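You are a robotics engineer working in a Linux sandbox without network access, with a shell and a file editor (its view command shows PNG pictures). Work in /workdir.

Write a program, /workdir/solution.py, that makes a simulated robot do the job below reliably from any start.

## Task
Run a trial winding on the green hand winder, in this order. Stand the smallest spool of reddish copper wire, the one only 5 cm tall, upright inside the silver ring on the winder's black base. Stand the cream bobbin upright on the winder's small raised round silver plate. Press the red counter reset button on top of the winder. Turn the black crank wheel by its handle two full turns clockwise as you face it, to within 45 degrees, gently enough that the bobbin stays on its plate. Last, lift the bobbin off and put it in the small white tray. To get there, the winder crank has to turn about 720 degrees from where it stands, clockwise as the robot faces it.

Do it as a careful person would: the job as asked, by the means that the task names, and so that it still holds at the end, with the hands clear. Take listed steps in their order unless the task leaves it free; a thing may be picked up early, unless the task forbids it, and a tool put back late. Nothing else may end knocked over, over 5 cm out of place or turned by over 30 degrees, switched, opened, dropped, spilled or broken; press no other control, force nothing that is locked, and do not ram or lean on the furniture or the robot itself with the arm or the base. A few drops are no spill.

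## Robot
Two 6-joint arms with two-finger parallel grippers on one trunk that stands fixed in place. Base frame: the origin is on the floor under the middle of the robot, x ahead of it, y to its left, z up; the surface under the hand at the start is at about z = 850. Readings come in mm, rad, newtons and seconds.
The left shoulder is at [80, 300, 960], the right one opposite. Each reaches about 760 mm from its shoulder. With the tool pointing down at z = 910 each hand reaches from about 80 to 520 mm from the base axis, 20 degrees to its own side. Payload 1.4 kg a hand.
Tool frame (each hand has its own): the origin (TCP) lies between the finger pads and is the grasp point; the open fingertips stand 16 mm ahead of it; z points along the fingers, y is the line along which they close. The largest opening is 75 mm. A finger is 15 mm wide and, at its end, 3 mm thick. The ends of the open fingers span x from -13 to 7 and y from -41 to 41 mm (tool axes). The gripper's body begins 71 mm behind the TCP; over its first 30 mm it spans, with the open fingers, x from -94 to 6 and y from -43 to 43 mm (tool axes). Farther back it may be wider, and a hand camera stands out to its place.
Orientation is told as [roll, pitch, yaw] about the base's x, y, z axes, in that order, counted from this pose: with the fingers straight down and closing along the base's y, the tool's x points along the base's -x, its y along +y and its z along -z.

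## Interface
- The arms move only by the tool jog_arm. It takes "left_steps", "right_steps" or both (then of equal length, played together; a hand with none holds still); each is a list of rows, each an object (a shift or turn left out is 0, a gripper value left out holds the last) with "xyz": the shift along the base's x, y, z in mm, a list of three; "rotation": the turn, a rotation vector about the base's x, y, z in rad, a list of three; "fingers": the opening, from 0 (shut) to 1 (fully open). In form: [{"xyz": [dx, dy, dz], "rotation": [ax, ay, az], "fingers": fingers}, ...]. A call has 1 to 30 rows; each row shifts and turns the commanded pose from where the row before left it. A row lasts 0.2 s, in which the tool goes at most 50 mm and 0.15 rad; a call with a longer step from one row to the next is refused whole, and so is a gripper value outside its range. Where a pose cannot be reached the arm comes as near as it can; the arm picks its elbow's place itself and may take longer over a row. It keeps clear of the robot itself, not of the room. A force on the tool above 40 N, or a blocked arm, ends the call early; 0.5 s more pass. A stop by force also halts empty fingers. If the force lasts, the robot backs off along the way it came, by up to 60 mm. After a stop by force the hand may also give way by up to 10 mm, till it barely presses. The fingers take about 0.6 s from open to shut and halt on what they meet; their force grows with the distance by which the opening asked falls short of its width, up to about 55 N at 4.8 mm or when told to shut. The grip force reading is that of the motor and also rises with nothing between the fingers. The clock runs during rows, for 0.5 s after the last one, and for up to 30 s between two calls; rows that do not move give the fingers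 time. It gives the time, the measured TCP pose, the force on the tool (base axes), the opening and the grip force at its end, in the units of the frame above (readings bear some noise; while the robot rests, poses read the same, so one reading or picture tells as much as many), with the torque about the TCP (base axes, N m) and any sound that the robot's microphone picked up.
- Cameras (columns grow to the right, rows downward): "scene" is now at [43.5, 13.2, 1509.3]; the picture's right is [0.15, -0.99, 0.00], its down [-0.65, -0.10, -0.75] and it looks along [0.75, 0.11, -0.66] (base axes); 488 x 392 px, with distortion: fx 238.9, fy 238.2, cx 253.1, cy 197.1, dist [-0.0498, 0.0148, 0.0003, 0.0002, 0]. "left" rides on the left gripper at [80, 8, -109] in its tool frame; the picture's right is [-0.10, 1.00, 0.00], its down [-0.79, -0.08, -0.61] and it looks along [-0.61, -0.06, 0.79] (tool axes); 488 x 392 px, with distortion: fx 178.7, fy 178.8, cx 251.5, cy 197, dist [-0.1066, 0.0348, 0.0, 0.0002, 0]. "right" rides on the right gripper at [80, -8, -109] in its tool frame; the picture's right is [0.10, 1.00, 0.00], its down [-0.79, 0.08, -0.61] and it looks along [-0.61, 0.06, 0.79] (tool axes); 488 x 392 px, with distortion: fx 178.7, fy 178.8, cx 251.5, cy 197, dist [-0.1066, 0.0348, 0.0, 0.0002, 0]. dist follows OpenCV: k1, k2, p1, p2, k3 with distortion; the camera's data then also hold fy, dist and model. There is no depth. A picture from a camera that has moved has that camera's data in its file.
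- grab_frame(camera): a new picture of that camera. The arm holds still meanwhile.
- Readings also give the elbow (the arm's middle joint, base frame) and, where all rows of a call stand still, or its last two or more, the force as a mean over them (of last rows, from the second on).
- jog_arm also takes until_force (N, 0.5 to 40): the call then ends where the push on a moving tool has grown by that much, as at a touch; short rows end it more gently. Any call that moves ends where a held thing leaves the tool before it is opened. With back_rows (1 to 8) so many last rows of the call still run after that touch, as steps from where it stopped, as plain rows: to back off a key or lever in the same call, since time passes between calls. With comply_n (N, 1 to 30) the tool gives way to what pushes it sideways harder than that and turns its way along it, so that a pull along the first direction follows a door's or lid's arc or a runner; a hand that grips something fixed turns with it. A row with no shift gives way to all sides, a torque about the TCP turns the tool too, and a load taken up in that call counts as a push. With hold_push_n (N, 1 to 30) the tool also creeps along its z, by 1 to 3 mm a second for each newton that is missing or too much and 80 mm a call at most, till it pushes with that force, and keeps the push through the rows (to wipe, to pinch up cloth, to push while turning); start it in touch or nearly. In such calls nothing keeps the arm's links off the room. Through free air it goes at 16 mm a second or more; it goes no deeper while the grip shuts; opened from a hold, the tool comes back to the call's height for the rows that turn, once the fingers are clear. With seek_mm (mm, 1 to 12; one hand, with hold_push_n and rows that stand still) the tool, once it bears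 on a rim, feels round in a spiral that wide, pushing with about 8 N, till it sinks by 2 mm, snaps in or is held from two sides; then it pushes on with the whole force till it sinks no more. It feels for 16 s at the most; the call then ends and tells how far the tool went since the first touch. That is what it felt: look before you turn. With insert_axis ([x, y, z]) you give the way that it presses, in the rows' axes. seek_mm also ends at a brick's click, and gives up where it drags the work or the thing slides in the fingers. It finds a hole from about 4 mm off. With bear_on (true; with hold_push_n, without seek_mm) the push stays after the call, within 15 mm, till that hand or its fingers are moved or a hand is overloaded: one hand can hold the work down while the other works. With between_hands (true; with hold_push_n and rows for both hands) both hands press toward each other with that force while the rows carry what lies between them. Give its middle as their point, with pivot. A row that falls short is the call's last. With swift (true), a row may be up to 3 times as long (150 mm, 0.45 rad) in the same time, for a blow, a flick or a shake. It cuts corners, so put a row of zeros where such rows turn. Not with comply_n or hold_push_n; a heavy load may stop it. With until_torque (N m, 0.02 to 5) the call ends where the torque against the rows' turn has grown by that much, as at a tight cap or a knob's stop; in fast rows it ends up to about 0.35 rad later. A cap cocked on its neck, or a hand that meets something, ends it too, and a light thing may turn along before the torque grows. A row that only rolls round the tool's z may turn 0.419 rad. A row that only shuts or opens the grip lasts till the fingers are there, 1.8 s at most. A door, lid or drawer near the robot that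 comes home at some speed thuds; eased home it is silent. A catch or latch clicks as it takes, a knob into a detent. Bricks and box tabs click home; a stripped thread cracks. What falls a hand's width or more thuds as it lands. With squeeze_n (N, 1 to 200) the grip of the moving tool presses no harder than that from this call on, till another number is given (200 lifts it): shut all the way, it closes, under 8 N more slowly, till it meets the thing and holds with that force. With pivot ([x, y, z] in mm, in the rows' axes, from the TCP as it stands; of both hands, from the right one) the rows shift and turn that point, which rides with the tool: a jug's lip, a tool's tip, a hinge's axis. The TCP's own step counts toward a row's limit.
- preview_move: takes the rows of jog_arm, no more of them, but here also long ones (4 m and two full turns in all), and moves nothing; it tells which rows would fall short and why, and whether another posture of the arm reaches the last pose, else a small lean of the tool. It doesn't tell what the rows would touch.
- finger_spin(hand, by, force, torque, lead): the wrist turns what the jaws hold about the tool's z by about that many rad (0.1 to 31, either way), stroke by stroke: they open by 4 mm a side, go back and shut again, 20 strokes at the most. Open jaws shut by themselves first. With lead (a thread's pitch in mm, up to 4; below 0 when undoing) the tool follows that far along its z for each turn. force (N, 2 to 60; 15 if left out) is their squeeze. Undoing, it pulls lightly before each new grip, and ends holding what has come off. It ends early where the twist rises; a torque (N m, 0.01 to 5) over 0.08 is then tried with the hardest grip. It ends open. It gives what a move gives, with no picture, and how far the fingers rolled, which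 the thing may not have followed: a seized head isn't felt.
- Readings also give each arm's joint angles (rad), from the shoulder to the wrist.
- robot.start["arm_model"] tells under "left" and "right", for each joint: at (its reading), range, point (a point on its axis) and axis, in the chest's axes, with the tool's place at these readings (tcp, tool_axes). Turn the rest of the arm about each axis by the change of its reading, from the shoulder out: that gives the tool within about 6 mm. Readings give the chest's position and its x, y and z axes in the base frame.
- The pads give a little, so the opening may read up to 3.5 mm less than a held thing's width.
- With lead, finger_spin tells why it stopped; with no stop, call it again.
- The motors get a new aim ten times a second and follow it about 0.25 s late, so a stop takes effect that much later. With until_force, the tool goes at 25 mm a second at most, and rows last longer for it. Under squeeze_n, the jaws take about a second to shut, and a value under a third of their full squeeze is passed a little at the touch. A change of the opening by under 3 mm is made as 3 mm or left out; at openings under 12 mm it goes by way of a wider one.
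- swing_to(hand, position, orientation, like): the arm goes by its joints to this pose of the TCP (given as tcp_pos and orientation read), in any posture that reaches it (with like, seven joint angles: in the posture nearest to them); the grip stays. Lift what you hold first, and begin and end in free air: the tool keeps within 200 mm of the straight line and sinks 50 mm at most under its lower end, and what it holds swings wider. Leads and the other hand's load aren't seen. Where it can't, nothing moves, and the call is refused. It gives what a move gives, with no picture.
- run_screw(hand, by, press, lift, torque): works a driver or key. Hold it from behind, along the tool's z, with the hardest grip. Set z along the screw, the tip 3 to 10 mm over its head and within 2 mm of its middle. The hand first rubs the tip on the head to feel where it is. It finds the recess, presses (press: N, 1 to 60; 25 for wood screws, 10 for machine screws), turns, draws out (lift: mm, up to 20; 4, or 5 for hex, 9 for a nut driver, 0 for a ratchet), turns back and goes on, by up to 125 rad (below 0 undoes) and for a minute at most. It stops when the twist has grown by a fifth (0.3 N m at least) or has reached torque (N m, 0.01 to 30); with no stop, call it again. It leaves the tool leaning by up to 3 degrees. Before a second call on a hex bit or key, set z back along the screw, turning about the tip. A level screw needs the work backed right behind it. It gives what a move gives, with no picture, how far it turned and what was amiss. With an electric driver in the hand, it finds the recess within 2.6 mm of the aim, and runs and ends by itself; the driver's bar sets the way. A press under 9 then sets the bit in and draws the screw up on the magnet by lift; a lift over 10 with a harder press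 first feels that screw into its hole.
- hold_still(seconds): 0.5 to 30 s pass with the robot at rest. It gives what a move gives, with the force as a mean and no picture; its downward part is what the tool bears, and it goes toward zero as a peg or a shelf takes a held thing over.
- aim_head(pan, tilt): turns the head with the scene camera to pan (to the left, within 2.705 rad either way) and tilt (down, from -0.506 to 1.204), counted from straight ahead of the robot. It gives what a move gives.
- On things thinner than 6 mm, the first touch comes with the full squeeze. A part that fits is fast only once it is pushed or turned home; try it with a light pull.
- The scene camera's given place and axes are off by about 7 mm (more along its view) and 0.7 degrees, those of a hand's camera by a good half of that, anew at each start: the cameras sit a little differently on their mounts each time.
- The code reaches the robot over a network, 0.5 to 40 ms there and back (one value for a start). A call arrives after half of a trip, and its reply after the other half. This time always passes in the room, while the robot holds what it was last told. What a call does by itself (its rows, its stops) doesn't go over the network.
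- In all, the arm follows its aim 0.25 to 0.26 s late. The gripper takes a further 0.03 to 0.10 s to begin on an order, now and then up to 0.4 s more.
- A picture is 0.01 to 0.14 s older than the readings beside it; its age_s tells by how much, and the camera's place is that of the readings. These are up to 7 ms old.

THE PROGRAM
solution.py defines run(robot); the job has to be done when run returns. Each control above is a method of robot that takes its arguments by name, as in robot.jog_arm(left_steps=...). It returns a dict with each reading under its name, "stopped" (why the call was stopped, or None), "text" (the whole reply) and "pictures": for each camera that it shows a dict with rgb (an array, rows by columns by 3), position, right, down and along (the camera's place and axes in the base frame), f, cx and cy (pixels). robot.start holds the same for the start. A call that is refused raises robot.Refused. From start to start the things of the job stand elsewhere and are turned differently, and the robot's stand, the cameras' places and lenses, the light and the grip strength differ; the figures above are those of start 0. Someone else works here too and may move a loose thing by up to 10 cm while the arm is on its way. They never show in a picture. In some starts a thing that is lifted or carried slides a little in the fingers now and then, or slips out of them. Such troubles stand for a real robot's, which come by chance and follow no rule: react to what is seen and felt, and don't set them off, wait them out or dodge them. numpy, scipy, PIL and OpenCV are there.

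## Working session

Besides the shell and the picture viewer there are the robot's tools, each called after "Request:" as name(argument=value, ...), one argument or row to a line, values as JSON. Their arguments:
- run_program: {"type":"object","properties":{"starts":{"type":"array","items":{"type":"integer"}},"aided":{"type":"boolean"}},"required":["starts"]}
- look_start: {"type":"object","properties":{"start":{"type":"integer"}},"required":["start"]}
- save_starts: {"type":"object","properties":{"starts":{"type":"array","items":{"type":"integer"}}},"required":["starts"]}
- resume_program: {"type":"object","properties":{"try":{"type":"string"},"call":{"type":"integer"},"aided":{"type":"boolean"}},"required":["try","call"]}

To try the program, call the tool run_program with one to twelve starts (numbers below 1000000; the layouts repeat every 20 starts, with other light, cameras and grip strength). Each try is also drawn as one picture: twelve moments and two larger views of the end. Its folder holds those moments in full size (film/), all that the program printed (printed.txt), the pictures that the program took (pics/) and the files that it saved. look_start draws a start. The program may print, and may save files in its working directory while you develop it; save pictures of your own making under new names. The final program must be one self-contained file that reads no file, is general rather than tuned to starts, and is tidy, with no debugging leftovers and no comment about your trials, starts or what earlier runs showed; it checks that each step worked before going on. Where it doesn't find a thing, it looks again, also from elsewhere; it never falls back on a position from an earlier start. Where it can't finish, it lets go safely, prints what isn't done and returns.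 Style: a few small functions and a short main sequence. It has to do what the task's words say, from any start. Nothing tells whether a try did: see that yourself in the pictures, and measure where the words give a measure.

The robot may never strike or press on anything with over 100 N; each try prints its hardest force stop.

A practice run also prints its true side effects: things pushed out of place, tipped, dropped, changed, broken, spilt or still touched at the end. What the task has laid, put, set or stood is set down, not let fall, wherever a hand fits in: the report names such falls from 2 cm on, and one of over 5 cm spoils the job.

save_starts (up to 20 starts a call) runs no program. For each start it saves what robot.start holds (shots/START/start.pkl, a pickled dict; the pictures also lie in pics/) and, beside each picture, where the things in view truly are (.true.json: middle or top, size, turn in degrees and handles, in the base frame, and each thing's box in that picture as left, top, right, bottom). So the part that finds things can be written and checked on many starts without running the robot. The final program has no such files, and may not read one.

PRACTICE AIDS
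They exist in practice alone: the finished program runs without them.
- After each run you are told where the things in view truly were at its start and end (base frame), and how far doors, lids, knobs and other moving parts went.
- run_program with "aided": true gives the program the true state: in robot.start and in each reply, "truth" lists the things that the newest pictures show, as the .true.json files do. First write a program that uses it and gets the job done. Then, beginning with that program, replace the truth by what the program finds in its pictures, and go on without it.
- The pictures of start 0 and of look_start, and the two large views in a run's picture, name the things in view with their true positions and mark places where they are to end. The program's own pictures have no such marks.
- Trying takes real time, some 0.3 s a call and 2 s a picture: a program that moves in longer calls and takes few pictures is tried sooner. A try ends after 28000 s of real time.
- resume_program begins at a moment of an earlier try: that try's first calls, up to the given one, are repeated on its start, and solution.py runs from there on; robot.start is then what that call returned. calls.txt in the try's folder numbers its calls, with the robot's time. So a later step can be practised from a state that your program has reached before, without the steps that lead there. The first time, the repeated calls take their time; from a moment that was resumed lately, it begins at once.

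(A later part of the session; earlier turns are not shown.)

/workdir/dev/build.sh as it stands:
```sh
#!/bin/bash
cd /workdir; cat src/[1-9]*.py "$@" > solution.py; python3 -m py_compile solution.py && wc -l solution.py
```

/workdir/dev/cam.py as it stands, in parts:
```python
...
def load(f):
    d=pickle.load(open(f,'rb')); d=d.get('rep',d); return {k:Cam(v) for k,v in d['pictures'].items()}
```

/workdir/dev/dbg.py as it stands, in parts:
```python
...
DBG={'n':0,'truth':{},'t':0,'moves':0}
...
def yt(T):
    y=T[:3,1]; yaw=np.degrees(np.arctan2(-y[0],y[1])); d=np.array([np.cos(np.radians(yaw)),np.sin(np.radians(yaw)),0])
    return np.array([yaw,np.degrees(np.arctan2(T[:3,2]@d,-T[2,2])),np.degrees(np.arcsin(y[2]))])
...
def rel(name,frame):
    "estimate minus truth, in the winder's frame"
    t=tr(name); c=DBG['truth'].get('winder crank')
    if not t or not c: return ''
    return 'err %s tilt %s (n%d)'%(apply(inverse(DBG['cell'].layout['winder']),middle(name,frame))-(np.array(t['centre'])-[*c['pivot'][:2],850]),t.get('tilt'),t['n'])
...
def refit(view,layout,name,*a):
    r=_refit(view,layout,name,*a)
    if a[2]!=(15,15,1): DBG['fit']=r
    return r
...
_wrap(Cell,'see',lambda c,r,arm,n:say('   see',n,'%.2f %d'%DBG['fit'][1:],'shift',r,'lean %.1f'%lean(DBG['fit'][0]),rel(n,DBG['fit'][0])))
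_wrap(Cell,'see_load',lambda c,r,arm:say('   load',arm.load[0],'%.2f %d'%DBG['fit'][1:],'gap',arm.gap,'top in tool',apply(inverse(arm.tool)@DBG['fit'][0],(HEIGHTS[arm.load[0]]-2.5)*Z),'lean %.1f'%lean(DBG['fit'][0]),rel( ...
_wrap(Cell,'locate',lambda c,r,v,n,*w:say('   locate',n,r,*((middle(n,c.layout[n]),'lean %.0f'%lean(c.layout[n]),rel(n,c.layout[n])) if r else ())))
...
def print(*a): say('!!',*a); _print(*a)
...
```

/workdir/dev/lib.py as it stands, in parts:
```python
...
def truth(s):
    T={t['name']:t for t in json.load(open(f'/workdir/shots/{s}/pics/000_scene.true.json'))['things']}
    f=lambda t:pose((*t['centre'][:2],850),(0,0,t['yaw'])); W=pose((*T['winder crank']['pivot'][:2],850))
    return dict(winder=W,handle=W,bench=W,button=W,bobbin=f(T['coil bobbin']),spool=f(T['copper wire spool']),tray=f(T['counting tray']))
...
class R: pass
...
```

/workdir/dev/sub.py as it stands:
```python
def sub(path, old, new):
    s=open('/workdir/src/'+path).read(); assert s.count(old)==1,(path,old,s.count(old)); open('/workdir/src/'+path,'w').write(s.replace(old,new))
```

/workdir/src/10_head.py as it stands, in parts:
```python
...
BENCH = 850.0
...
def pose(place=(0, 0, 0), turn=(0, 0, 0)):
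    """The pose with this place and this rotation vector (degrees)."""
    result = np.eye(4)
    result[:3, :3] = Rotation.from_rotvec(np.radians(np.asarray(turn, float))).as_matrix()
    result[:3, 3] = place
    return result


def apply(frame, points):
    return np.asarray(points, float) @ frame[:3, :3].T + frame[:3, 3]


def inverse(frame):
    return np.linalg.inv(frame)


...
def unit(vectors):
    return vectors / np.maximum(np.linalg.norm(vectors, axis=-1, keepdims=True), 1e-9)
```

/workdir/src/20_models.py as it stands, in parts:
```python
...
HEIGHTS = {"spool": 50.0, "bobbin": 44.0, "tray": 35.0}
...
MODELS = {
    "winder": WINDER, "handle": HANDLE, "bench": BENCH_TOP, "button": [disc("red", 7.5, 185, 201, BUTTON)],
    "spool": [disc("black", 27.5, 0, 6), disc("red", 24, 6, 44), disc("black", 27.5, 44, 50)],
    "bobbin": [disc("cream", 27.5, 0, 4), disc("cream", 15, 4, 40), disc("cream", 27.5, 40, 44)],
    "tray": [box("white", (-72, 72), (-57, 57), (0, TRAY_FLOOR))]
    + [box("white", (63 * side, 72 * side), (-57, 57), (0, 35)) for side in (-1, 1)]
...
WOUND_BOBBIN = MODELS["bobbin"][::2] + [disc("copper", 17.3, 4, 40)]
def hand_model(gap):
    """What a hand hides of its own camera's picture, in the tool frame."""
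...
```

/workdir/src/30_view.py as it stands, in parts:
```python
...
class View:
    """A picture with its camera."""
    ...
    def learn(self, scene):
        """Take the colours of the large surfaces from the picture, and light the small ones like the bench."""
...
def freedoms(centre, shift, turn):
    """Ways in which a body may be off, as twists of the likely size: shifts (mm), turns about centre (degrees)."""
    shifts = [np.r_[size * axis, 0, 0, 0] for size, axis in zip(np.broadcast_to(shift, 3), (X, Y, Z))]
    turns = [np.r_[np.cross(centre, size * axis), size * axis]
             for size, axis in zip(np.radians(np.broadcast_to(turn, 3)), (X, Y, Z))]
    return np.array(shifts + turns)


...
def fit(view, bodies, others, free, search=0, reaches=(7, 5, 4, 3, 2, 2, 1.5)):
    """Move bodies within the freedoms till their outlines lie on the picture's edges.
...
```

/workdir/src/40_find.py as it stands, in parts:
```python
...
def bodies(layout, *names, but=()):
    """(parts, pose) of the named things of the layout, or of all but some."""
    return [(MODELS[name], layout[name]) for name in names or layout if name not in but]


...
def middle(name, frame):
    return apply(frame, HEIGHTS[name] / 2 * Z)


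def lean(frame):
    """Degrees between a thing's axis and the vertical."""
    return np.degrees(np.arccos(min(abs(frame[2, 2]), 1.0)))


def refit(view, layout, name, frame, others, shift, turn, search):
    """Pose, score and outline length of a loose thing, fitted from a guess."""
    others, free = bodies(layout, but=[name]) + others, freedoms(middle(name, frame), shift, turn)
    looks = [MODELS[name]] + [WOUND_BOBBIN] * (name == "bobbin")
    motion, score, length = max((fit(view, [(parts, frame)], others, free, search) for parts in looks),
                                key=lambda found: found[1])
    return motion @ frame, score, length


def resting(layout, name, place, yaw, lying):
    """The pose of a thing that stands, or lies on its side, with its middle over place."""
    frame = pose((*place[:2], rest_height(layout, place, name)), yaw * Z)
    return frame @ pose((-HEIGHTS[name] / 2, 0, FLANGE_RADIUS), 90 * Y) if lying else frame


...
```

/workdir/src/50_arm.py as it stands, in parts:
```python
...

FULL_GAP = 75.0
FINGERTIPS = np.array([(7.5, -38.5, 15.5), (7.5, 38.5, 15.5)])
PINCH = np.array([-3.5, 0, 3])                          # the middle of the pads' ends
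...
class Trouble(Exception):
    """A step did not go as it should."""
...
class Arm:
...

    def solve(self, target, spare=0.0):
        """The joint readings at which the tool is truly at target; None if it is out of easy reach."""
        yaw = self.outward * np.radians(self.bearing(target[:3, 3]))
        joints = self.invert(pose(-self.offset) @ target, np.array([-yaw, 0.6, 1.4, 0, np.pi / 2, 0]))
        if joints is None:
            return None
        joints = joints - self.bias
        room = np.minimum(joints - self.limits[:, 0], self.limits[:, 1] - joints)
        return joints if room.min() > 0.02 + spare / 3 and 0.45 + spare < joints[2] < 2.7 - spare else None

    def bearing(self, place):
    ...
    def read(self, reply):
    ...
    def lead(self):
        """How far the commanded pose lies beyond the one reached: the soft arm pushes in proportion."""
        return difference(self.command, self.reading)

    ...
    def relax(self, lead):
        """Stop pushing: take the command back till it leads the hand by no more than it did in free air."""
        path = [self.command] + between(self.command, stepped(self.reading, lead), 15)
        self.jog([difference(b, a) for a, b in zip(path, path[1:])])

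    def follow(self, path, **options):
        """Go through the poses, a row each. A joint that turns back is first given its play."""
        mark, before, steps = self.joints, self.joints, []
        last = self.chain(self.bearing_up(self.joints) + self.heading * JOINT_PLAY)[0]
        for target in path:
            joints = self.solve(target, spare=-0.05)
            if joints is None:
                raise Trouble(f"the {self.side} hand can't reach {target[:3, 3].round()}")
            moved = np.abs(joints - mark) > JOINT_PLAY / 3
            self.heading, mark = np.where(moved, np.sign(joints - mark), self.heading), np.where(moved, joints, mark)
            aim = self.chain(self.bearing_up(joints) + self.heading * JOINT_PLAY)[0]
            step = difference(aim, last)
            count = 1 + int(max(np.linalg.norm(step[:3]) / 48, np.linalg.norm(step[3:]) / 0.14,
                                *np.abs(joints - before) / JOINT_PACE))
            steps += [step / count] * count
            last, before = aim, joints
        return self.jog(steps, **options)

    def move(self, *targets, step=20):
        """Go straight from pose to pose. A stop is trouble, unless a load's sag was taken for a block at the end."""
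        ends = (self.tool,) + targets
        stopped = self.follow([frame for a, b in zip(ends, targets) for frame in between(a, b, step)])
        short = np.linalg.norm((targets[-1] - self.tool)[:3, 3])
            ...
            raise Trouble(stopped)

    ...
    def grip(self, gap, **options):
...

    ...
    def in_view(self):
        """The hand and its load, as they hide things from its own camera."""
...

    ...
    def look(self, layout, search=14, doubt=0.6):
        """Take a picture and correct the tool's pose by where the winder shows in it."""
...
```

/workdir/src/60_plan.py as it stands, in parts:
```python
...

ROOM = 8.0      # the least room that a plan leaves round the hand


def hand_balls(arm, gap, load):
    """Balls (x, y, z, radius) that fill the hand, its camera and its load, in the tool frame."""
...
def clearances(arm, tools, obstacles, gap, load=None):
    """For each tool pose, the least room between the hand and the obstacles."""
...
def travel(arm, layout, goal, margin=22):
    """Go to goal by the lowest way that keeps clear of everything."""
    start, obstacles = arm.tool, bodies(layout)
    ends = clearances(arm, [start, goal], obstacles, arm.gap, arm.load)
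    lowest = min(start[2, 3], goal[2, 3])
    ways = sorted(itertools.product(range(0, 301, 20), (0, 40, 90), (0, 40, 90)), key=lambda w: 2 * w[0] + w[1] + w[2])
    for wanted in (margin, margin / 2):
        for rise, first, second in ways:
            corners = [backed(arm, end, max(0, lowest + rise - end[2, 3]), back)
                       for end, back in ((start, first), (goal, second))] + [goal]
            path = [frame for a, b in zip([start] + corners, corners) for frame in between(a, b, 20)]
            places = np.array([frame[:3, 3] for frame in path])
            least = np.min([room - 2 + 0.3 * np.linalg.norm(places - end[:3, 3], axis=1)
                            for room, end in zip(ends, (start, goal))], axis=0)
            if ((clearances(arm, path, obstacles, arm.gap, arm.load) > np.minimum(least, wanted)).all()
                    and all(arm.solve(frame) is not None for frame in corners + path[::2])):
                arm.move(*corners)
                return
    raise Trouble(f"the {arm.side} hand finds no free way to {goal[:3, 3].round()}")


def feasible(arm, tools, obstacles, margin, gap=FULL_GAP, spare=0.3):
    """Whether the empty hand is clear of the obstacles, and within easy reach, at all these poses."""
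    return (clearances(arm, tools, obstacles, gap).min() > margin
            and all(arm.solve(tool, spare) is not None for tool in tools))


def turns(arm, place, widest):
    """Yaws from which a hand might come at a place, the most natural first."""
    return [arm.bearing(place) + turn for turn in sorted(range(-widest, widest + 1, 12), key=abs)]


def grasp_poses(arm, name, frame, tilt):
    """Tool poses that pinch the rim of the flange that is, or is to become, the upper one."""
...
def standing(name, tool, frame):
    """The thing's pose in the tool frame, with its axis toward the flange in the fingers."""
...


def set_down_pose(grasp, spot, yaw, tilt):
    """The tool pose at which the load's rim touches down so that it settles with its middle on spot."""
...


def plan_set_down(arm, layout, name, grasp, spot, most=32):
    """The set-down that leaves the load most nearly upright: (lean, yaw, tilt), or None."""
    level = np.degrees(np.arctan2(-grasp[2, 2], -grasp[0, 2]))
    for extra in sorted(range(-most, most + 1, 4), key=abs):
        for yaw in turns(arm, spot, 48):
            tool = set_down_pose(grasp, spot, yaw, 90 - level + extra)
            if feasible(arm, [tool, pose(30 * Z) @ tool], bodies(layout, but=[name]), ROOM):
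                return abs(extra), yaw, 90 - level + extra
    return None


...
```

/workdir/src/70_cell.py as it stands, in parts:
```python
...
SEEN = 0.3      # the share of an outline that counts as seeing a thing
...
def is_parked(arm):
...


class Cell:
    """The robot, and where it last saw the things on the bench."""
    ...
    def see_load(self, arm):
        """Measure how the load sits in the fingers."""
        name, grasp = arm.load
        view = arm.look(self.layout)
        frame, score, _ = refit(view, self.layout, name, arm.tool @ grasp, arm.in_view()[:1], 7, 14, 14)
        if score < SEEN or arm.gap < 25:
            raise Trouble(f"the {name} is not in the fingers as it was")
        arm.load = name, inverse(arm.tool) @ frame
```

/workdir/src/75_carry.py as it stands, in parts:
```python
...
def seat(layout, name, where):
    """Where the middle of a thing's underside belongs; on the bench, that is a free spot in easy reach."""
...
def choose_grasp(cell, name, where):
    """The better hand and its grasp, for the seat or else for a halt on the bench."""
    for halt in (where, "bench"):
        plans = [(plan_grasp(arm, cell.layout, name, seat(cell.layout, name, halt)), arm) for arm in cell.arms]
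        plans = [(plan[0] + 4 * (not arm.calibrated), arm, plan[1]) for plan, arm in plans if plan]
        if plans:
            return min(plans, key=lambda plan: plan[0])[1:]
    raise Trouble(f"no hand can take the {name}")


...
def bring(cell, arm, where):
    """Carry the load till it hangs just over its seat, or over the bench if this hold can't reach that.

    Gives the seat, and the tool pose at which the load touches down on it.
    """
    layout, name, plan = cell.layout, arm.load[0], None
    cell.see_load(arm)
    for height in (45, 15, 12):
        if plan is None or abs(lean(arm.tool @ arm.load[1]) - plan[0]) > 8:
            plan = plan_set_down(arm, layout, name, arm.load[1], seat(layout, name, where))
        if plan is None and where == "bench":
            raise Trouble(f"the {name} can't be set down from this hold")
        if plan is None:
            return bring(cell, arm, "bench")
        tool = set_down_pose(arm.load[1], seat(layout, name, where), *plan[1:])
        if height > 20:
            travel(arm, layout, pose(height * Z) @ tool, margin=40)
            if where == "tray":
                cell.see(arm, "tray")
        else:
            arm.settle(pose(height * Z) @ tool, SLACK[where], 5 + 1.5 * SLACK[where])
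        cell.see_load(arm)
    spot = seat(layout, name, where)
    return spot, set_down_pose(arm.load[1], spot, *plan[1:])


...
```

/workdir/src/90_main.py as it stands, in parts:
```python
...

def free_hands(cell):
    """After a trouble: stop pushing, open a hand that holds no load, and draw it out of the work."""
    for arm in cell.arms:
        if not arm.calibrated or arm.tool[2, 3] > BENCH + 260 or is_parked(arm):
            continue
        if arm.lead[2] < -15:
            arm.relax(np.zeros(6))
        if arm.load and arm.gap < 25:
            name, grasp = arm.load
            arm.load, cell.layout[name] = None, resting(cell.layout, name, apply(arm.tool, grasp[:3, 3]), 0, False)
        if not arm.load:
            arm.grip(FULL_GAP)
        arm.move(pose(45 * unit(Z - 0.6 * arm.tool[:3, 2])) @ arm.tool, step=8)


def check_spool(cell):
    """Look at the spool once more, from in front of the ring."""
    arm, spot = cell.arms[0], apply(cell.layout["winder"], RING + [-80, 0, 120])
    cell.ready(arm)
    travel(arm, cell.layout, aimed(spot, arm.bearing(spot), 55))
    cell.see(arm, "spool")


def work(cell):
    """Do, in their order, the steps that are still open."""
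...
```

```bash
cd /workdir; for s in 13 ; do echo "=== $s"; head -70 runs/020_start$s/log.txt | cut -c1-220; done; echo; grep -n "pick\|load\|STOP\|Trouble" runs/020_start12/log.txt | cut -c1-200; ls runs/020_start13 | grep -v pkl; cat runs/020_start13/printed.txt | tail -30
```

```text
=== 13
[5 11s] head (-0.1, 0.85) True
[5 11s]    find tray 18 0.74
[5 11s]    locate tray True [ 449.2 -125.5  867.6] lean 0 err [1.2 1.5 0.6] tilt 0 (n5)
[5 11s]    find spool 1 0.56
[5 11s]    locate spool True [ 514.6 -301.4  875. ] lean 0 err [0.6 2.3 0. ] tilt 0 (n5)
[5 11s]    find bobbin 5 0.75
[5 11s]    locate bobbin True [476.6   9.8 872. ] lean 0 err [ 1.6  1.7 -0. ] tilt 0 (n5)
[5 11s] == deliver spool ring
[5 11s] == pick spool ring
[9 26s] mount right True [3.8 0.5 4.9]
[12 28s] look right 0.54 tool [ 404.1    8.  1076.8] [32.  57.9 -0.8] corr [-0.4 -0.2  2.1] [-0.6 -0.4  0.4]
[14 30s] look right 0.56 tool [ 403.3    8.8 1076.4] [31.8 58.  -0.9] corr [-0.9  0.8 -0.4] [-0.  -0.1 -0.1]
[18 37s] head (-0.1, 0.85) True
[18 37s]    locate bobbin True [477.4   9.6 872. ] lean 0 err [2.3 1.4 0. ] tilt 0 (n18)
[18 37s]    locate tray True [ 449.9 -125.3  867.6] lean 0 err [2.  1.8 0.6] tilt 0 (n18)
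[20 38s] look right 0.61 tool [ 469.3 -300.8  952.8] [-0.7 61.4  0.8] corr [2.6 1.3 1.9] [ 0.7 -0.2 -0.4]
[20 38s]    see spool 0.64 325 shift [-1.9 -2.8  0.5] lean 0.1 err [-1.3 -0.5  0.5] tilt 0 (n20)
[23 42s] look right 0.64 tool [ 506.7 -302.5  919. ] [-0.4 60.8  0.5] corr [ 0.2  0.5 -0.5] [ 0.2  0.2 -0. ]
[23 42s]    see spool 0.54 367 shift [-1.   0.5 -0.1] lean 1.8 err [-2.4 -0.1  0.4] tilt 0 (n23)
[26 44s] look right 0.72 tool [ 506.4 -305.2  895.8] [ 0.1 60.8 -0.4] corr [-1.8 -1.6 -0.2] [-0.2  0.1 -0.1]
[26 44s]    see spool 0.60 435 shift [-0.9 -1.3  0. ] lean 0.5 err [-3.2 -1.4  0.4] tilt 0 (n26)
[29 49s] == set_down right ring
[31 50s] look right 0.61 tool [ 505.7 -306.1  935.1] [-0.1 61.1 -0.8] corr [-2.1 -2.8 -0.2] [-0.2  0.1 -0.3]
[31 50s]    load spool 0.67 357 gap 55.8 top in tool [-3.8  0.7  2.6] lean 0.5 err [-4.3 -1.9  1.7] tilt 0 (n31)
[32 53s] STOP stopped in row 4 (right hand): the held thing left the tool; the commanded pose is now the measured one
[32 53s] !! Trouble: stopped in row 4 (right hand): the held thing left the tool; the commanded pose is now the measured one
[32 53s] == free_hands
[38 62s] head (-0.1, 0.85) True
[38 62s]    locate tray True [ 449.4 -125.1  867.6] lean 0 err [1.4 1.9 0.6] tilt 0 (n38)
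[38 62s]    find spool 2 0.53
[38 62s]    locate spool True [ 480.2 -318.5  875. ] lean 0 err [0.1 2.4 0. ] tilt 0 (n38)
[38 62s]    locate bobbin True [476.7   9.9 872. ] lean 0 err [ 1.7  1.7 -0. ] tilt 0 (n38)
[38 62s] == deliver spool ring
[38 62s] == pick spool ring
[42 70s] head (-0.1, 0.85) True
[42 70s]    locate bobbin True [476.6   9.8 872. ] lean 0 err [1.5 1.7 0. ] tilt 0 (n42)
[42 70s]    locate tray True [ 449.3 -125.2  867.6] lean 0 err [1.3 1.9 0.6] tilt 0 (n42)
[44 71s] look right 0.57 tool [ 433.1 -311.9  954.1] [-26.1  61.2  -0. ] corr [2.6 3.  1.9] [ 0.2 -0.2  0.6]
[44 71s]    see spool 0.68 325 shift [-3.2 -3.5  1.4] lean 0.5 err [-3.1 -1.1  1.5] tilt 0 (n44)
[47 75s] look right 0.00 tool [ 473.9 -319.6  918.9] [-26.3  61.2  -0.1] corr [ 0.5 -0.   0. ] [ 0.  -0.   0.2]
[47 75s]    see spool 0.52 427 shift [-0.  -2.3  0.7] lean 1.4 err [-3.2 -3.5  2.1] tilt 0 (n47)
[50 77s] look right 0.00 tool [ 473.3 -323.1  897.8] [-26.6  61.   -0.1] corr [-0.1  0.1 -0.2] [ 0.  0. -0.]
[50 77s]    see spool 0.62 432 shift [ 0.1 -0.2 -0.3] lean 0.5 err [-3.1 -3.7  1.8] tilt 0 (n50)
[53 82s] STOP stopped in row 5 (right hand): the held thing left the tool; the commanded pose is now the measured one
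[53 82s] !! Trouble: stopped in row 5 (right hand): the held thing left the tool; the commanded pose is now the measured one
[53 82s] == free_hands
[58 91s] head (-0.1, 0.85) True
[58 91s]    locate tray True [ 449.3 -125.   867.6] lean 0 err [1.4 2.  0.6] tilt 0 (n58)
[58 91s]    locate bobbin True [476.7   9.9 872. ] lean 0 err [1.7 1.8 0. ] tilt 0 (n58)
[58 91s] == deliver spool ring
[58 91s] == set_down right ring
[60 93s] look right 0.00 tool [ 322.9 -494.2  996.9] [-32.4  16.7  -2.1] corr [0.1 0.  0.1] [-0.1  0.1 -0. ]
[60 93s]    load spool 0.01 312 gap 0.0 top in tool [-3.8  0.1  1.7] lean 43.3 err [-147.5 -157.6  105. ] tilt 0 (n60)
[60 93s] !! Trouble: the spool is not in the fingers as it was
[60 93s] == free_hands
[63 95s] head (-0.1, 0.85) True
[63 95s]    locate tray True [ 449.3 -125.4  867.6] lean 0 err [1.4 1.6 0.6] tilt 0 (n63)
[63 95s]    locate bobbin True [476.8   9.8 872. ] lean 0 err [1.7 1.7 0. ] tilt 0 (n63)
[63 95s] == deliver spool ring
[63 95s] == set_down right ring
[65 96s] look right 0.00 tool [ 322.9 -494.3  996.9] [-32.4  16.7  -2.1] corr [-0.  -0.1  0. ] [-0.  0. -0.]
[65 96s]    load spool 0.01 310 gap 0.0 top in tool [-3.5  0.3  1.8] lean 42.5 err [-147.4 -157.4  104.5] tilt 0 (n65)
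[65 96s] !! Trouble: the spool is not in the fingers as it was
[65 96s] == free_hands
[68 98s] head (-0.1, 0.85) True
[68 98s]    locate tray True [ 449.1 -125.1  867.6] lean 0 err [1.2 2.  0.6] tilt 0 (n68)
[68 98s]    locate bobbin True [476.6  10.  872. ] lean 0 err [1.5 1.8 0. ] tilt 0 (n68)
[68 98s] == deliver spool ring
[68 98s] == set_down right ring
[70 99s] look right 0.00 tool [ 323.  -494.4  997. ] [-32.4  16.7  -2.1] corr [ 0.1 -0.1  0.1] [-0.  0.  0.]

9:[5 12s] == pick spool ring
24:[31 48s]    load spool 0.73 257 gap 54.9 top in tool [-3.1  0.5  4.5] lean 1.0 err [ 1.   1.2 -0.3] tilt 0 (n31)
26:[34 54s]    load spool 0.71 345 gap 54.9 top in tool [-2.7  0.3  3.8] lean 0.6 err [ 1.5 -0.1  0.7] tilt 1 (n34)
28:[37 57s]    load spool 0.68 267 gap 54.9 top in tool [-3.2  0.5  4.7] lean 0.3 err [ 1.4  0.5 -0.1] tilt 1 (n37)
30:[39 58s]    load spool 0.66 262 gap 54.9 top in tool [-2.9  0.3  4.8] lean 1.1 err [ 1.1  0.1 -0.5] tilt 1 (n39)
34:[46 66s] == pick bobbin plate
45:[63 89s]    load bobbin 0.57 280 gap 54.9 top in tool [-7.1  0.2  4.2] lean 1.7 err [-2.1  1.   0.5] tilt 1 (n63)
46:[63 89s] !! Trouble: the right hand finds no free way to [661. -17. 996.]
54:[71 104s]    load bobbin 0.66 282 gap 54.9 top in tool [-6.7  0.4  3.8] lean 37.7 err [-5.9 -1.  -1.5] tilt 37 (n71)
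56:[75 114s]    load bobbin 0.74 275 gap 54.6 top in tool [-4.3  0.3  3. ] lean 6.3 err [-0.4  0.2  0.4] tilt 6 (n75)
58:[78 117s]    load bobbin 0.74 280 gap 54.6 top in tool [-4.7  0.3  3.7] lean 5.2 err [-0.7  0.2 -0.2] tilt 5 (n78)
60:[80 118s]    load bobbin 0.74 280 gap 54.6 top in tool [-4.9  0.5  4. ] lean 5.0 err [-0.5  0.5  0.6] tilt 5 (n80)
100:[223 395s] == pick bobbin tray
111:[240 416s]    load bobbin 0.58 375 gap 54.3 top in tool [-7.   0.3 -0.6] lean 0.4 err [ 0.1 -0.5 -0.7] tilt 1 (n240)
115:[246 429s]    load bobbin 0.54 370 gap 54.0 top in tool [-6.8  0.4 -0.9] lean 1.5 err [-2.3  0.6 -1.7] tilt 1 (n246)
117:[249 432s]    load bobbin 0.60 157 gap 54.0 top in tool [  4.3  -1.1 -14.1] lean 3.8 err [ -8.3 -13.8  -4.4] tilt 0 (n249)
119:[252 434s]    load bobbin 0.69 152 gap 54.0 top in tool [  5.8  -0.7 -15.8] lean 3.8 err [-10.1 -15.   -5. ] tilt 0 (n252)
calls.txt
film
film.png
log.txt
pics
printed.txt
solution.py
Trouble: stopped in row 4 (right hand): the held thing left the tool; the commanded pose is now the measured one
Trouble: stopped in row 5 (right hand): the held thing left the tool; the commanded pose is now the measured one
Trouble: the spool is not in the fingers as it was
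Trouble: the spool is not in the fingers as it was
Trouble: the spool is not in the fingers as it was
Trouble: the spool is not in the fingers as it was
Trouble: the spool is not in the fingers as it was
Trouble: the spool is not in the fingers as it was
Trouble: the spool is not in the fingers as it was
Trouble: the spool is not in the fingers as it was
Trouble: the spool is not in the fingers as it was
Trouble: the spool is not in the fingers as it was
Trouble: the spool is not in the fingers as it was
Trouble: the spool is not in the fingers as it was
Trouble: the spool is not in the fingers as it was
Not done: stand the spool in the ring; stand the bobbin on the plate; press the reset button; turn the crank twice; put the bobbin in the tray
```

```bash
cd /workdir; cat dev/v1.py; sed -n 108,125p runs/020_start12/log.txt | cut -c1-200; python3 dev/v1.py 020_start12 246 249
```

```text
exec(open('/workdir/dev/lib.py').read())
ims=[]
for n in sys.argv[2:]:
    d=pickle.load(open(f'/workdir/runs/{sys.argv[1]}/look{int(n):03d}.pkl','rb'))
    v=View(d['pic']); v.pose=d['pose']
    L=d['layout']; held=[(MODELS[d['load'][0]],d['tool']@d['load'][1])] if d['load'] else []
    ims.append(draw(v,bodies(L,but=['bench'])+held,bodies(L,'bench')+[(hand_model(d['gap']),d['tool'])],1.5,True))
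while len(ims)%2: ims.append(0*ims[0])
cv2.imwrite('/workdir/dev/a.png',np.vstack([np.hstack(ims[i:i+2]) for i in range(0,len(ims),2)]))
[235 409s]    see bobbin 0.53 335 shift [-1.2 -0.3  0.3] lean 0.6 err [-1.6 -0.4  0.5] tilt 0 (n235)
[238 415s] == set_down right tray
[240 416s] look right 0.50 tool [663.4 -13.8 981.5] [25.3 60.3  0.5] corr [1.5 1.5 0.1] [ 0.5 -0.4  0.4]
[240 416s]    load bobbin 0.58 375 gap 54.3 top in tool [-7.   0.3 -0.6] lean 0.4 err [ 0.1 -0.5 -0.7] tilt 1 (n240)
[244 427s] look right 0.38 tool [353.2 -25.2 936.3] [66.8 59.4 -0.4] corr [ 0.1 -3.  -0.2] [-0.6 -0.4 -0.4]
[244 427s]    see tray 0.52 505 shift [-0.2  0.4 -2.3] lean 0.6 err [ 1.2  1.1 -1.6] tilt 0 (n244)
[246 429s] look right 0.43 tool [352.8 -25.  936.5] [66.7 59.3 -0.4] corr [-0.3  0.2  0.2] [-0.1  0.  -0. ]
[246 429s]    load bobbin 0.54 370 gap 54.0 top in tool [-6.8  0.4 -0.9] lean 1.5 err [-2.3  0.6 -1.7] tilt 1 (n246)
[249 432s] look right 0.46 tool [353.9 -21.8 908.8] [67.5 60.1 -0.1] corr [-1.   0.8  0.7] [ 0.1 -0.1  0.2]
[249 432s]    load bobbin 0.60 157 gap 54.0 top in tool [  4.3  -1.1 -14.1] lean 3.8 err [ -8.3 -13.8  -4.4] tilt 0 (n249)
[252 434s] look right 0.43 tool [358.1  -9.1 906.7] [67.9 60.2  0.6] corr [ 0.4 -1.  -1. ] [ 0.3  0.7 -0.3]
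[252 434s]    load bobbin 0.69 152 gap 54.0 top in tool [  5.8  -0.7 -15.8] lean 3.8 err [-10.1 -15.   -5. ] tilt 0 (n252)
[259 441s] look right 0.31 tool [343.6 -24.2 941.3] [67.4 61.6 -0.7] corr [-0.7  1.4  1.1] [-0.1 -0.4  0.4]
[259 441s]    see bobbin 0.57 240 shift [ 9.2  9.2 -1.5] lean 0.2 err [-2.7  0.3 -0.6] tilt 0 (n259)
[259 441s] == check_spool
[262 448s] look right 0.57 tool [ 602.3 -174.   985.1] [13.7 55.4  0.5] corr [1.9 2.3 1.6] [ 0.7 -0.   0.5]
[262 448s]    see spool 0.51 140 shift [ 2.3  0.3 -0.6] lean 0.8 err [ 1.  -0.3 -0.1] tilt 0 (n262)
[262 448s] == deliver spool ring
```

View /workdir/dev/a.png

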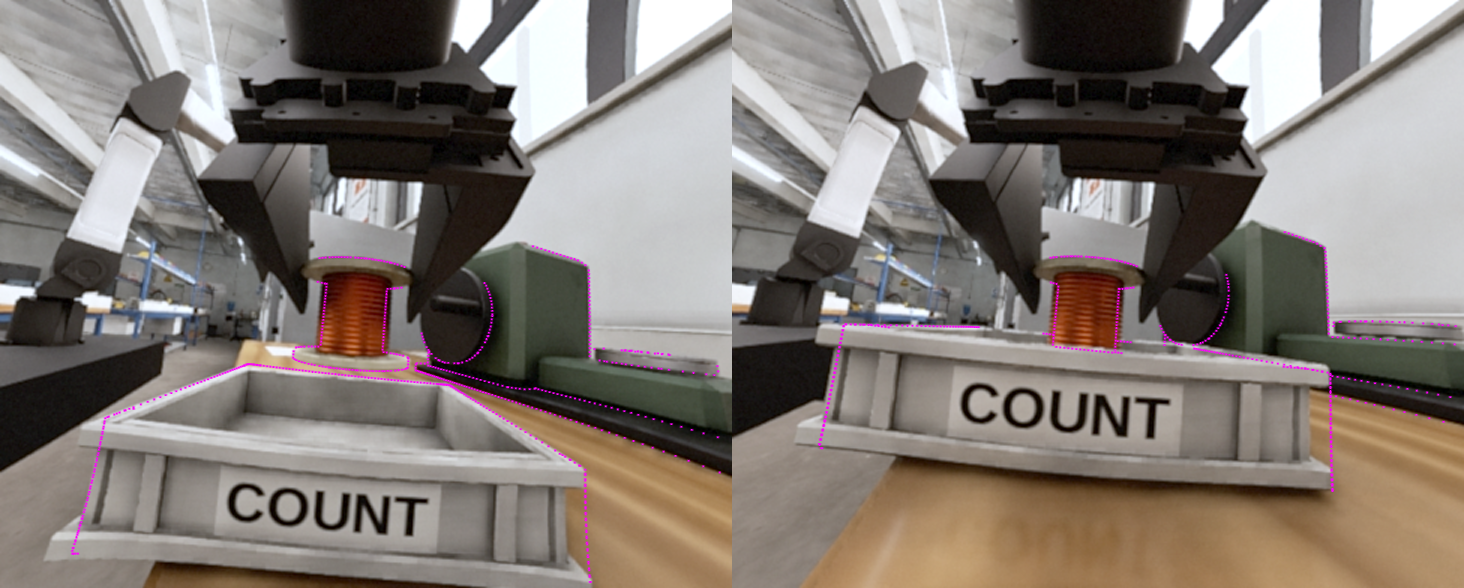

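```bash
cd /workdir; cat > dev/w1.py <<'EOF'
exec(open('/workdir/dev/lib.py').read())
import re
from multiprocessing import Pool
def job(a):
    run,n,kind,wound=a
    d=pickle.load(open(f'/workdir/runs/{run}/look{n:03d}.pkl','rb')); v=View(d['pic']); v.pose=d['pose']; L=d['layout']
    hand=[(hand_model(d['gap']),d['tool'])]; held=[(MODELS[d['load'][0]],d['tool']@d['load'][1])] if d['load'] else []
    v.learn(bodies(L)+hand+held)
    F=d['tool']@d['load'][1] if kind=='load' else L['bobbin']
    free=freedoms(middle('bobbin',F),*((7,14) if kind=='load' else ((9,9,5),(2,2,6))))
    r=[fit(v,[(p,F)],bodies(L,but=['bobbin'])+hand,free,14) for p in (MODELS['bobbin'],WOUND_BOBBIN)]
    return wound,kind,run,n,r[0][1],r[1][1],np.linalg.norm(middle('bobbin',r[0][0]@F)-middle('bobbin',r[1][0]@F))
J=[]
for f in sorted(glob.glob('/workdir/runs/019*/log.txt')+glob.glob('/workdir/runs/020*/log.txt')):
    w=False
    for l in open(f):
        if '== wind' in l: w=True
        m=re.match(r'\[(\d+) .*  (see|load) bobbin ([\d.]+)',l)
        if m and float(m[3])>.3: J.append((f.split('/')[-2],int(m[1]),m[2],w))
with Pool(os.cpu_count()) as p: Rr=p.map(job,J)
for w in (False,True):
    r=[x for x in Rr if x[0]==w]; q=np.array([x[5]/max(x[4],1e-3) for x in r]); print(w,len(r),np.percentile(q,[0,5,50,95,100]).round(2).tolist())
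    for x in sorted(r,key=lambda x:(x[5]/max(x[4],1e-3))*(1 if w else -1))[:8]: print('  ',x[1:4],'%.2f %.2f %.1f'%x[4:])
EOF
nproc; time OMP_NUM_THREADS=1 python3 dev/w1.py
```

```text
2
False 121 [0.33, 0.45, 0.52, 0.65, 0.73]
   ('see', '020_start19', 62) 0.63 0.46 0.5
   ('see', '020_start14', 52) 0.55 0.40 2.5
   ('see', '020_start10', 52) 0.61 0.42 0.1
   ('see', '019_start9', 52) 0.57 0.39 0.4
   ('see', '020_start19', 65) 0.55 0.37 0.6
   ('see', '020_start11', 52) 0.57 0.38 0.3
   ('see', '020_start16', 53) 0.59 0.38 0.4
   ('see', '019_start6', 51) 0.61 0.39 0.6
True 121 [0.8, 0.97, 1.19, 1.5, 1.76]
   ('see', '020_start16', 235) 0.67 0.53 0.1
   ('load', '020_start16', 240) 0.63 0.55 0.2
   ('load', '020_start12', 252) 0.69 0.62 17.1
   ('see', '019_start7', 273) 0.49 0.47 5.3
   ('load', '020_start17', 231) 0.60 0.58 2.5
   ('load', '020_start12', 249) 0.60 0.58 16.7
   ('see', '020_start10', 222) 0.52 0.51 7.0
   ('load', '019_start8', 237) 0.51 0.50 0.6
real	0m15.490s
user	0m29.397s
sys	0m0.507s
```

```bash
cd /workdir; cp -r src /tmp/src_bak_020; cat > /tmp/e.py <<'EOF'
exec(open('/workdir/dev/sub.py').read())
sub('40_find.py','''    looks = [MODELS[name]] + [WOUND_BOBBIN] * (name == "bobbin")
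    motion, score, length = max((fit(view, [(parts, frame)], others, free, search) for parts in looks),
                                key=lambda found: found[1])
    return motion @ frame, score, length
''','''    motion, score, length = fit(view, [(MODELS[name], frame)], others, free, search)
    if name == "bobbin":
        wound = fit(view, [(WOUND_BOBBIN, frame)], others, free, search)
        if wound[1] > 0.77 * score:     # the bare core's edges also match copper, but not the other way round
            motion, score, length = wound
    return motion @ frame, score, length
''')
sub('50_arm.py','''    def solve(self, target, spare=0.0):
        """The joint readings at which the tool is truly at target; None if it is out of easy reach."""''',
'''    def solve(self, target):
        """The joint readings at which the tool is truly at target, and the angle (rad) that they have to spare."""''')
sub('50_arm.py','''        if joints is None:
            return None
        joints = joints - self.bias
        room = np.minimum(joints - self.limits[:, 0], self.limits[:, 1] - joints)
        return joints if room.min() > 0.02 + spare / 3 and 0.45 + spare < joints[2] < 2.7 - spare else None
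''','''        if joints is None:
            return None, -np.inf
        joints = joints - self.bias
        room = np.minimum(joints - self.limits[:, 0], self.limits[:, 1] - joints)
        return joints, min(3 * (room.min() - 0.02), joints[2] - 0.45, 2.7 - joints[2])
''')
sub('50_arm.py','''            joints = self.solve(target, spare=-0.05)
            if joints is None:
''','''            joints, spare = self.solve(target)
            if spare < -0.1:
''')
sub('50_arm.py','''FULL_GAP = 75.0
''','''FULL_GAP, EMPTY_GAP = 75.0, 25.0
''')
sub('60_plan.py','''ROOM = 8.0      # the least room that a plan leaves round the hand


''','')
sub('60_plan.py','for wanted in (margin, margin / 2):','for wanted in (margin, margin / 2, margin / 4):')
sub('60_plan.py','all(arm.solve(frame) is not None for frame in corners + path[::2])','all(arm.solve(frame)[1] > 0 for frame in corners + path[::2])')
sub('60_plan.py','''            and all(arm.solve(tool, spare) is not None for tool in tools))
''','''            and all(arm.solve(tool)[1] > spare for tool in tools))


def strain(arm, tool, obstacles, bound):
    """The cost of coming down to a pose, which grows as room and reach get scarce; infinite beyond bound."""
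    tools = [tool, pose(30 * Z) @ tool]
    room = clearances(arm, tools, obstacles, FULL_GAP).min()
    cost = 3 * max(0, 9 - room)
    if room < 3 or cost >= bound:
        return np.inf
    spare = min(arm.solve(tool)[1] for tool in tools)
    cost += 60 * max(0, 0.3 - spare)
    return cost if spare > 0.05 and cost < bound else np.inf
''')
sub('60_plan.py','range(-widest, widest + 1, 12)','range(-widest, widest + 1, 8)')
s=open('/workdir/src/60_plan.py').read()
i=s.index('def plan_set_down')
s=s[:i]+'''def plan_set_down(arm, layout, name, grasp, spot, bound):
    """The easiest set-down, which leaves the load nearly upright: its cost, and (lean, yaw, tilt) or None."""
    level, best = 90 - np.degrees(np.arctan2(-grasp[2, 2], -grasp[0, 2])), None
    for extra in sorted(range(-33, 34, 3), key=abs):
        for rank, yaw in enumerate(turns(arm, spot, 56)):
            cost = abs(extra) + rank / 3
            if cost < bound:
                tool = set_down_pose(grasp, spot, yaw, level + extra)
                cost += strain(arm, tool, bodies(layout, but=[name]), bound - cost)
            if cost < bound:
                bound, best = cost, (abs(extra), yaw, level + extra)
    return bound, best


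def plan_grasp(arm, layout, name, spot, bound):
    """The easiest grasp from which a thing can be set down on spot: its cost, and the tool pose or None."""
    best = None
    for tilt in sorted(range(22, 119, 3), key=lambda tilt: abs(tilt - 61)):
        cheapest, grasp = bound, None
        for rank, tool in enumerate(grasp_poses(arm, name, layout[name], tilt)):
            cost = rank / 3 + strain(arm, tool, bodies(layout, but=[name]), cheapest - rank / 3)
            if cost < cheapest:
                cheapest, grasp = cost, tool
        if grasp is not None:
            cost, plan = plan_set_down(arm, layout, name, standing(name, grasp, layout[name]), spot, bound - cheapest)
            if plan:
                bound, best = cheapest + cost, grasp
    return bound, best


'''
open('/workdir/src/60_plan.py','w').write(s)
sub('75_carry.py','''        plans = [(plan_grasp(arm, cell.layout, name, seat(cell.layout, name, halt)), arm) for arm in cell.arms]
        plans = [(plan[0] + 4 * (not arm.calibrated), arm, plan[1]) for plan, arm in plans if plan]
        if plans:
            return min(plans, key=lambda plan: plan[0])[1:]
''','''        bound, best = 50, None
        for arm in cell.arms:
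            effort = 4 * (not arm.calibrated)
            cost, tool = plan_grasp(arm, cell.layout, name, seat(cell.layout, name, halt), bound - effort)
            if tool is not None:
                bound, best = cost + effort, (arm, tool)
        if best:
            return best
''')
sub('75_carry.py','''            plan = plan_set_down(arm, layout, name, arm.load[1], seat(layout, name, where))
''','''            _, plan = plan_set_down(arm, layout, name, arm.load[1], seat(layout, name, where), np.inf)
''')
sub('70_cell.py','''        """Measure how the load sits in the fingers."""
        name, grasp = arm.load
        view = arm.look(self.layout)
        frame, score, _ = refit(view, self.layout, name, arm.tool @ grasp, arm.in_view()[:1], 7, 14, 14)
        if score < SEEN or arm.gap < 25:
            raise Trouble(f"the {name} is not in the fingers as it was")
        arm.load = name, inverse(arm.tool) @ frame
''','''        """Measure how the load sits in the fingers: it may have slid, or swung about the pads."""
        name, grasp = arm.load
        view, best = arm.look(self.layout), SEEN
        if arm.gap < EMPTY_GAP:
            raise Trouble(f"the {name} has slipped out")
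        for swing in (0, -30, 30, -60, 60):
            if best < 0.45:
                guess = arm.tool @ pose(PINCH, swing * Y) @ pose(-PINCH) @ grasp
                frame, score, _ = refit(view, self.layout, name, guess, arm.in_view()[:1], 7, 14, 14)
                if score > best + 0.1 * bool(swing):
                    best, arm.load = score, (name, inverse(arm.tool) @ frame)
''')
s=open('/workdir/src/90_main.py').read()
i=s.index('def free_hands'); j=s.index('def check_spool')
s=s[:i]+'''def free_hands(cell):
    """After a trouble: note a lost load, stop pushing, open a hand that holds none and draw it out of the work."""
    reply = cell.robot.hold_still(seconds=2)
    for arm in cell.arms:
        arm.read(reply)
        if arm.load and arm.gap < EMPTY_GAP:
            name, grasp = arm.load
            arm.load, cell.layout[name] = None, resting(cell.layout, name, middle(name, arm.tool @ grasp), 0, False)
        if arm.lead[2] < -15 and not is_parked(arm):
            arm.relax(np.zeros(6))
        if not arm.load and arm.gap < FULL_GAP - 3:
            arm.grip(FULL_GAP)
        if arm.calibrated and arm.tool[2, 3] < BENCH + 260 and not is_parked(arm):
            arm.move(pose(45 * unit(Z - 0.6 * arm.tool[:3, 2])) @ arm.tool, step=8)


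'''+s[j:]
open('/workdir/src/90_main.py','w').write(s)
EOF
python3 /tmp/e.py; sed -i 's/a.joints=a.solve(k\[.tool.\],-.2)/a.joints=a.solve(k["tool"])[0]/' dev/lib.py; grep -n "solve(\|ROOM\|turns(" src/*.py | grep -v linalg
cat > dev/t7.py <<'EOF'
exec(open('/workdir/dev/lib.py').read())
exec(open('/workdir/dev/dbg.py').read().split('_LOG=')[0])
from multiprocessing import Pool
if len(sys.argv)>1: PINCH[:]=eval(sys.argv[1])
def job(s):
    r=R(); r.start=pickle.load(open(f'/workdir/shots/{s}/start.pkl','rb')); L=truth(s); c=Cell(r); c.layout=L; t=time.time()
    for a in c.arms: a.calibrated=True
    o='%2d'%s
    for name,where in(('spool','ring'),('bobbin','plate'),('bobbin','tray')):
        o+=' |'; spot=seat(L,name,where)
        a,T=choose_grasp(c,name,where); g=standing(name,T,L[name]); cost,q=plan_set_down(a,L,name,g,spot,np.inf); ob=bodies(L,but=[name])
        o+=' %s %3.0f/%2.0f r%2.0f s%.2f'%(a.side[0],*yt(T)[:2],min(99,clearances(a,[T],ob,75)[0]),min(.99,a.solve(T)[1]))
        if q:
            T=set_down_pose(g,spot,*q[1:]); o+=' >%2d %3.0f/%2.0f r%2.0f s%.2f'%(*q,min(99,clearances(a,[T],ob,75)[0]),min(.99,a.solve(T)[1]))
        else: o+=' -------- relay ------'
        L[name]=pose(spot)
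    return o+' %.0fs'%(time.time()-t)
with Pool(2) as p: print('\n'.join(p.map(job,[s for s in range(20) if s!=3])))
EOF
time OMP_NUM_THREADS=1 python3 dev/t7.py
```

```text
src/50_arm.py:90:    def solve(self, target):
src/50_arm.py:160:            joints, spare = self.solve(target)
src/60_plan.py:50:                    and all(arm.solve(frame)[1] > 0 for frame in corners + path[::2])):
src/60_plan.py:59:            and all(arm.solve(tool)[1] > spare for tool in tools))
src/60_plan.py:69:    spare = min(arm.solve(tool)[1] for tool in tools)
src/60_plan.py:74:def turns(arm, place, widest):
src/60_plan.py:83:        return [aimed(centre + reach * Z, yaw, tilt) @ pose(-PINCH) for yaw in turns(arm, centre, 72)]
src/60_plan.py:108:        for rank, yaw in enumerate(turns(arm, spot, 56)):
src/80_winder.py:9:        for yaw in turns(arm, top, 12):
 0 | r  10/58 r 9 s0.73 > 0   5/58 r20 s0.69 | r   8/58 r11 s0.93 > 9  19/67 r27 s0.42 | r  19/70 r23 s0.46 > 9  -9/61 r15 s0.31 6s
 1 | r   0/61 r10 s0.40 > 0   1/61 r10 s0.77 | r   1/55 r11 s0.52 > 0  16/55 r22 s0.78 | r  16/58 r22 s0.66 > 3 -20/55 r16 s0.32 2s
 2 | r   4/58 r 9 s0.47 > 0  14/58 r20 s0.53 | l -30/58 r11 s0.99 >18   2/76 r20 s0.41 | l  -6/76 r 7 s0.40 >12 -51/64 r 9 s0.72 9s
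 4 | r   6/61 r10 s0.40 > 0  10/61 r10 s0.69 | r  16/55 r11 s0.66 > 0  24/55 r22 s0.48 | r  24/61 r22 s0.44 > 3 -23/58 r16 s0.31 2s
 5 | r  23/58 r17 s0.99 > 0  14/58 r20 s0.44 | r  19/58 r10 s0.64 >21  26/79 r21 s0.47 | l  -6/76 r 7 s0.40 >12 -45/64 r 9 s0.74 7s
 6 | r  10/61 r10 s0.50 > 0  10/61 r10 s0.68 | r  55/55 r 9 s0.80 > 0  24/55 r22 s0.47 | r  24/61 r22 s0.43 > 0  21/61 r12 s0.26 2s
 7 | r   1/58 r17 s0.34 > 0  15/58 r20 s0.94 | l -39/58 r11 s0.68 > 0   0/58 r13 s0.46 | l   0/64 r15 s0.41 > 3 -55/61 r10 s0.95 4s
 8 | r  32/58 r12 s0.88 > 0  10/58 r20 s0.63 | r  35/58 r11 s0.99 >15  23/73 r29 s0.48 | r  23/76 r17 s0.45 >12 -24/64 r 9 s0.30 6s
 9 | r  10/55 r12 s0.30 > 0  10/55 r20 s0.51 | r  28/58 r11 s0.36 >15  23/73 r29 s0.48 | r  23/76 r17 s0.45 >12  43/64 r 9 s0.68 8s
10 | r  -3/61 r10 s0.38 > 0  15/61 r10 s0.58 | l -36/58 r11 s0.78 > 0  -8/58 r19 s0.45 | l   0/64 r15 s0.40 > 3 -43/61 r11 s0.99 4s
11 | r  24/43 r20 s0.96 > 0  10/43 r19 s0.52 | r  16/58 r11 s0.99 > 0  24/58 r22 s0.59 | r  24/61 r22 s0.44 > 3  -9/58 r11 s0.31 2s
12 | r  19/61 r10 s0.64 > 0  10/61 r10 s0.69 | r  29/55 r11 s0.92 > 0  24/55 r22 s0.47 | r  24/61 r22 s0.43 > 3  18/58 r10 s0.33 2s
13 | r  -1/52 r32 s0.49 > 0  19/52 r 9 s0.64 | l -36/58 r11 s0.62 > 0  -4/58 r17 s0.70 | l  -4/58 r11 s0.47 > 0 -80/58 r10 s0.99 6s
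14 | r -15/61 r10 s0.61 > 0   6/61 r10 s0.74 | r  33/58 r11 s0.67 > 0  20/58 r22 s0.75 | r  20/61 r22 s0.63 > 3 -36/58 r15 s0.32 2s
15 | r   6/58 r17 s0.80 > 0   5/58 r20 s0.69 | r  25/58 r11 s0.64 > 9  19/67 r27 s0.42 | r  19/70 r23 s0.46 > 9 -42/61 r11 s0.31 5s
16 | r  34/58 r17 s0.99 > 0  14/58 r20 s0.53 | r  41/58 r11 s0.98 >21  26/79 r21 s0.47 | l  -6/76 r 7 s0.40 >12  10/64 r 9 s0.30 9s
17 | r  17/52 r30 s0.33 > 0  15/52 r20 s0.76 | l -44/58 r11 s0.31 > 0   0/58 r17 s0.43 | l   0/64 r15 s0.41 > 3 -47/61 r13 s0.43 4s
18 | r -10/52 r19 s0.53 > 0  10/52 r 9 s0.37 | r  20/58 r10 s0.97 >15  23/73 r29 s0.48 | r  23/76 r17 s0.45 >12 -32/64 r 9 s0.65 7s
19 | r  -0/46 r12 s0.81 > 0  15/46 r19 s0.53 | l -45/58 r11 s0.49 > 0  -8/58 r10 s0.54 | l   0/64 r15 s0.40 > 3 -90/61 r 9 s0.72 4s
real	0m48.871s
user	1m30.345s
sys	0m0.075s
```

```bash
cd /workdir; sed -i 's/for yaw in turns(arm, top, 12):/for yaw in turns(arm, top, 16):/' src/80_winder.py; python3 - <<'EOF'
import re
s=open('/workdir/dev/dbg.py').read()
s=s.replace("'%.2f %d'%DBG['fit'][1:],'gap',arm.gap,'top in tool',apply(inverse(arm.tool)@DBG['fit'][0],(HEIGHTS[arm.load[0]]-2.5)*Z),'lean %.1f'%lean(DBG['fit'][0]),rel(arm.load[0],DBG['fit'][0])))","'%.2f %d'%DBG['fit'][1:],'gap',arm.gap,'top in tool',apply(arm.load[1],(HEIGHTS[arm.load[0]]-2.5)*Z),'lean %.1f'%lean(arm.tool@arm.load[1]),rel(arm.load[0],arm.tool@arm.load[1])))")
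open('/workdir/dev/dbg.py','w').write(s)
EOF
dev/build.sh dev/dbg.py
```

```text
1467 solution.py
```

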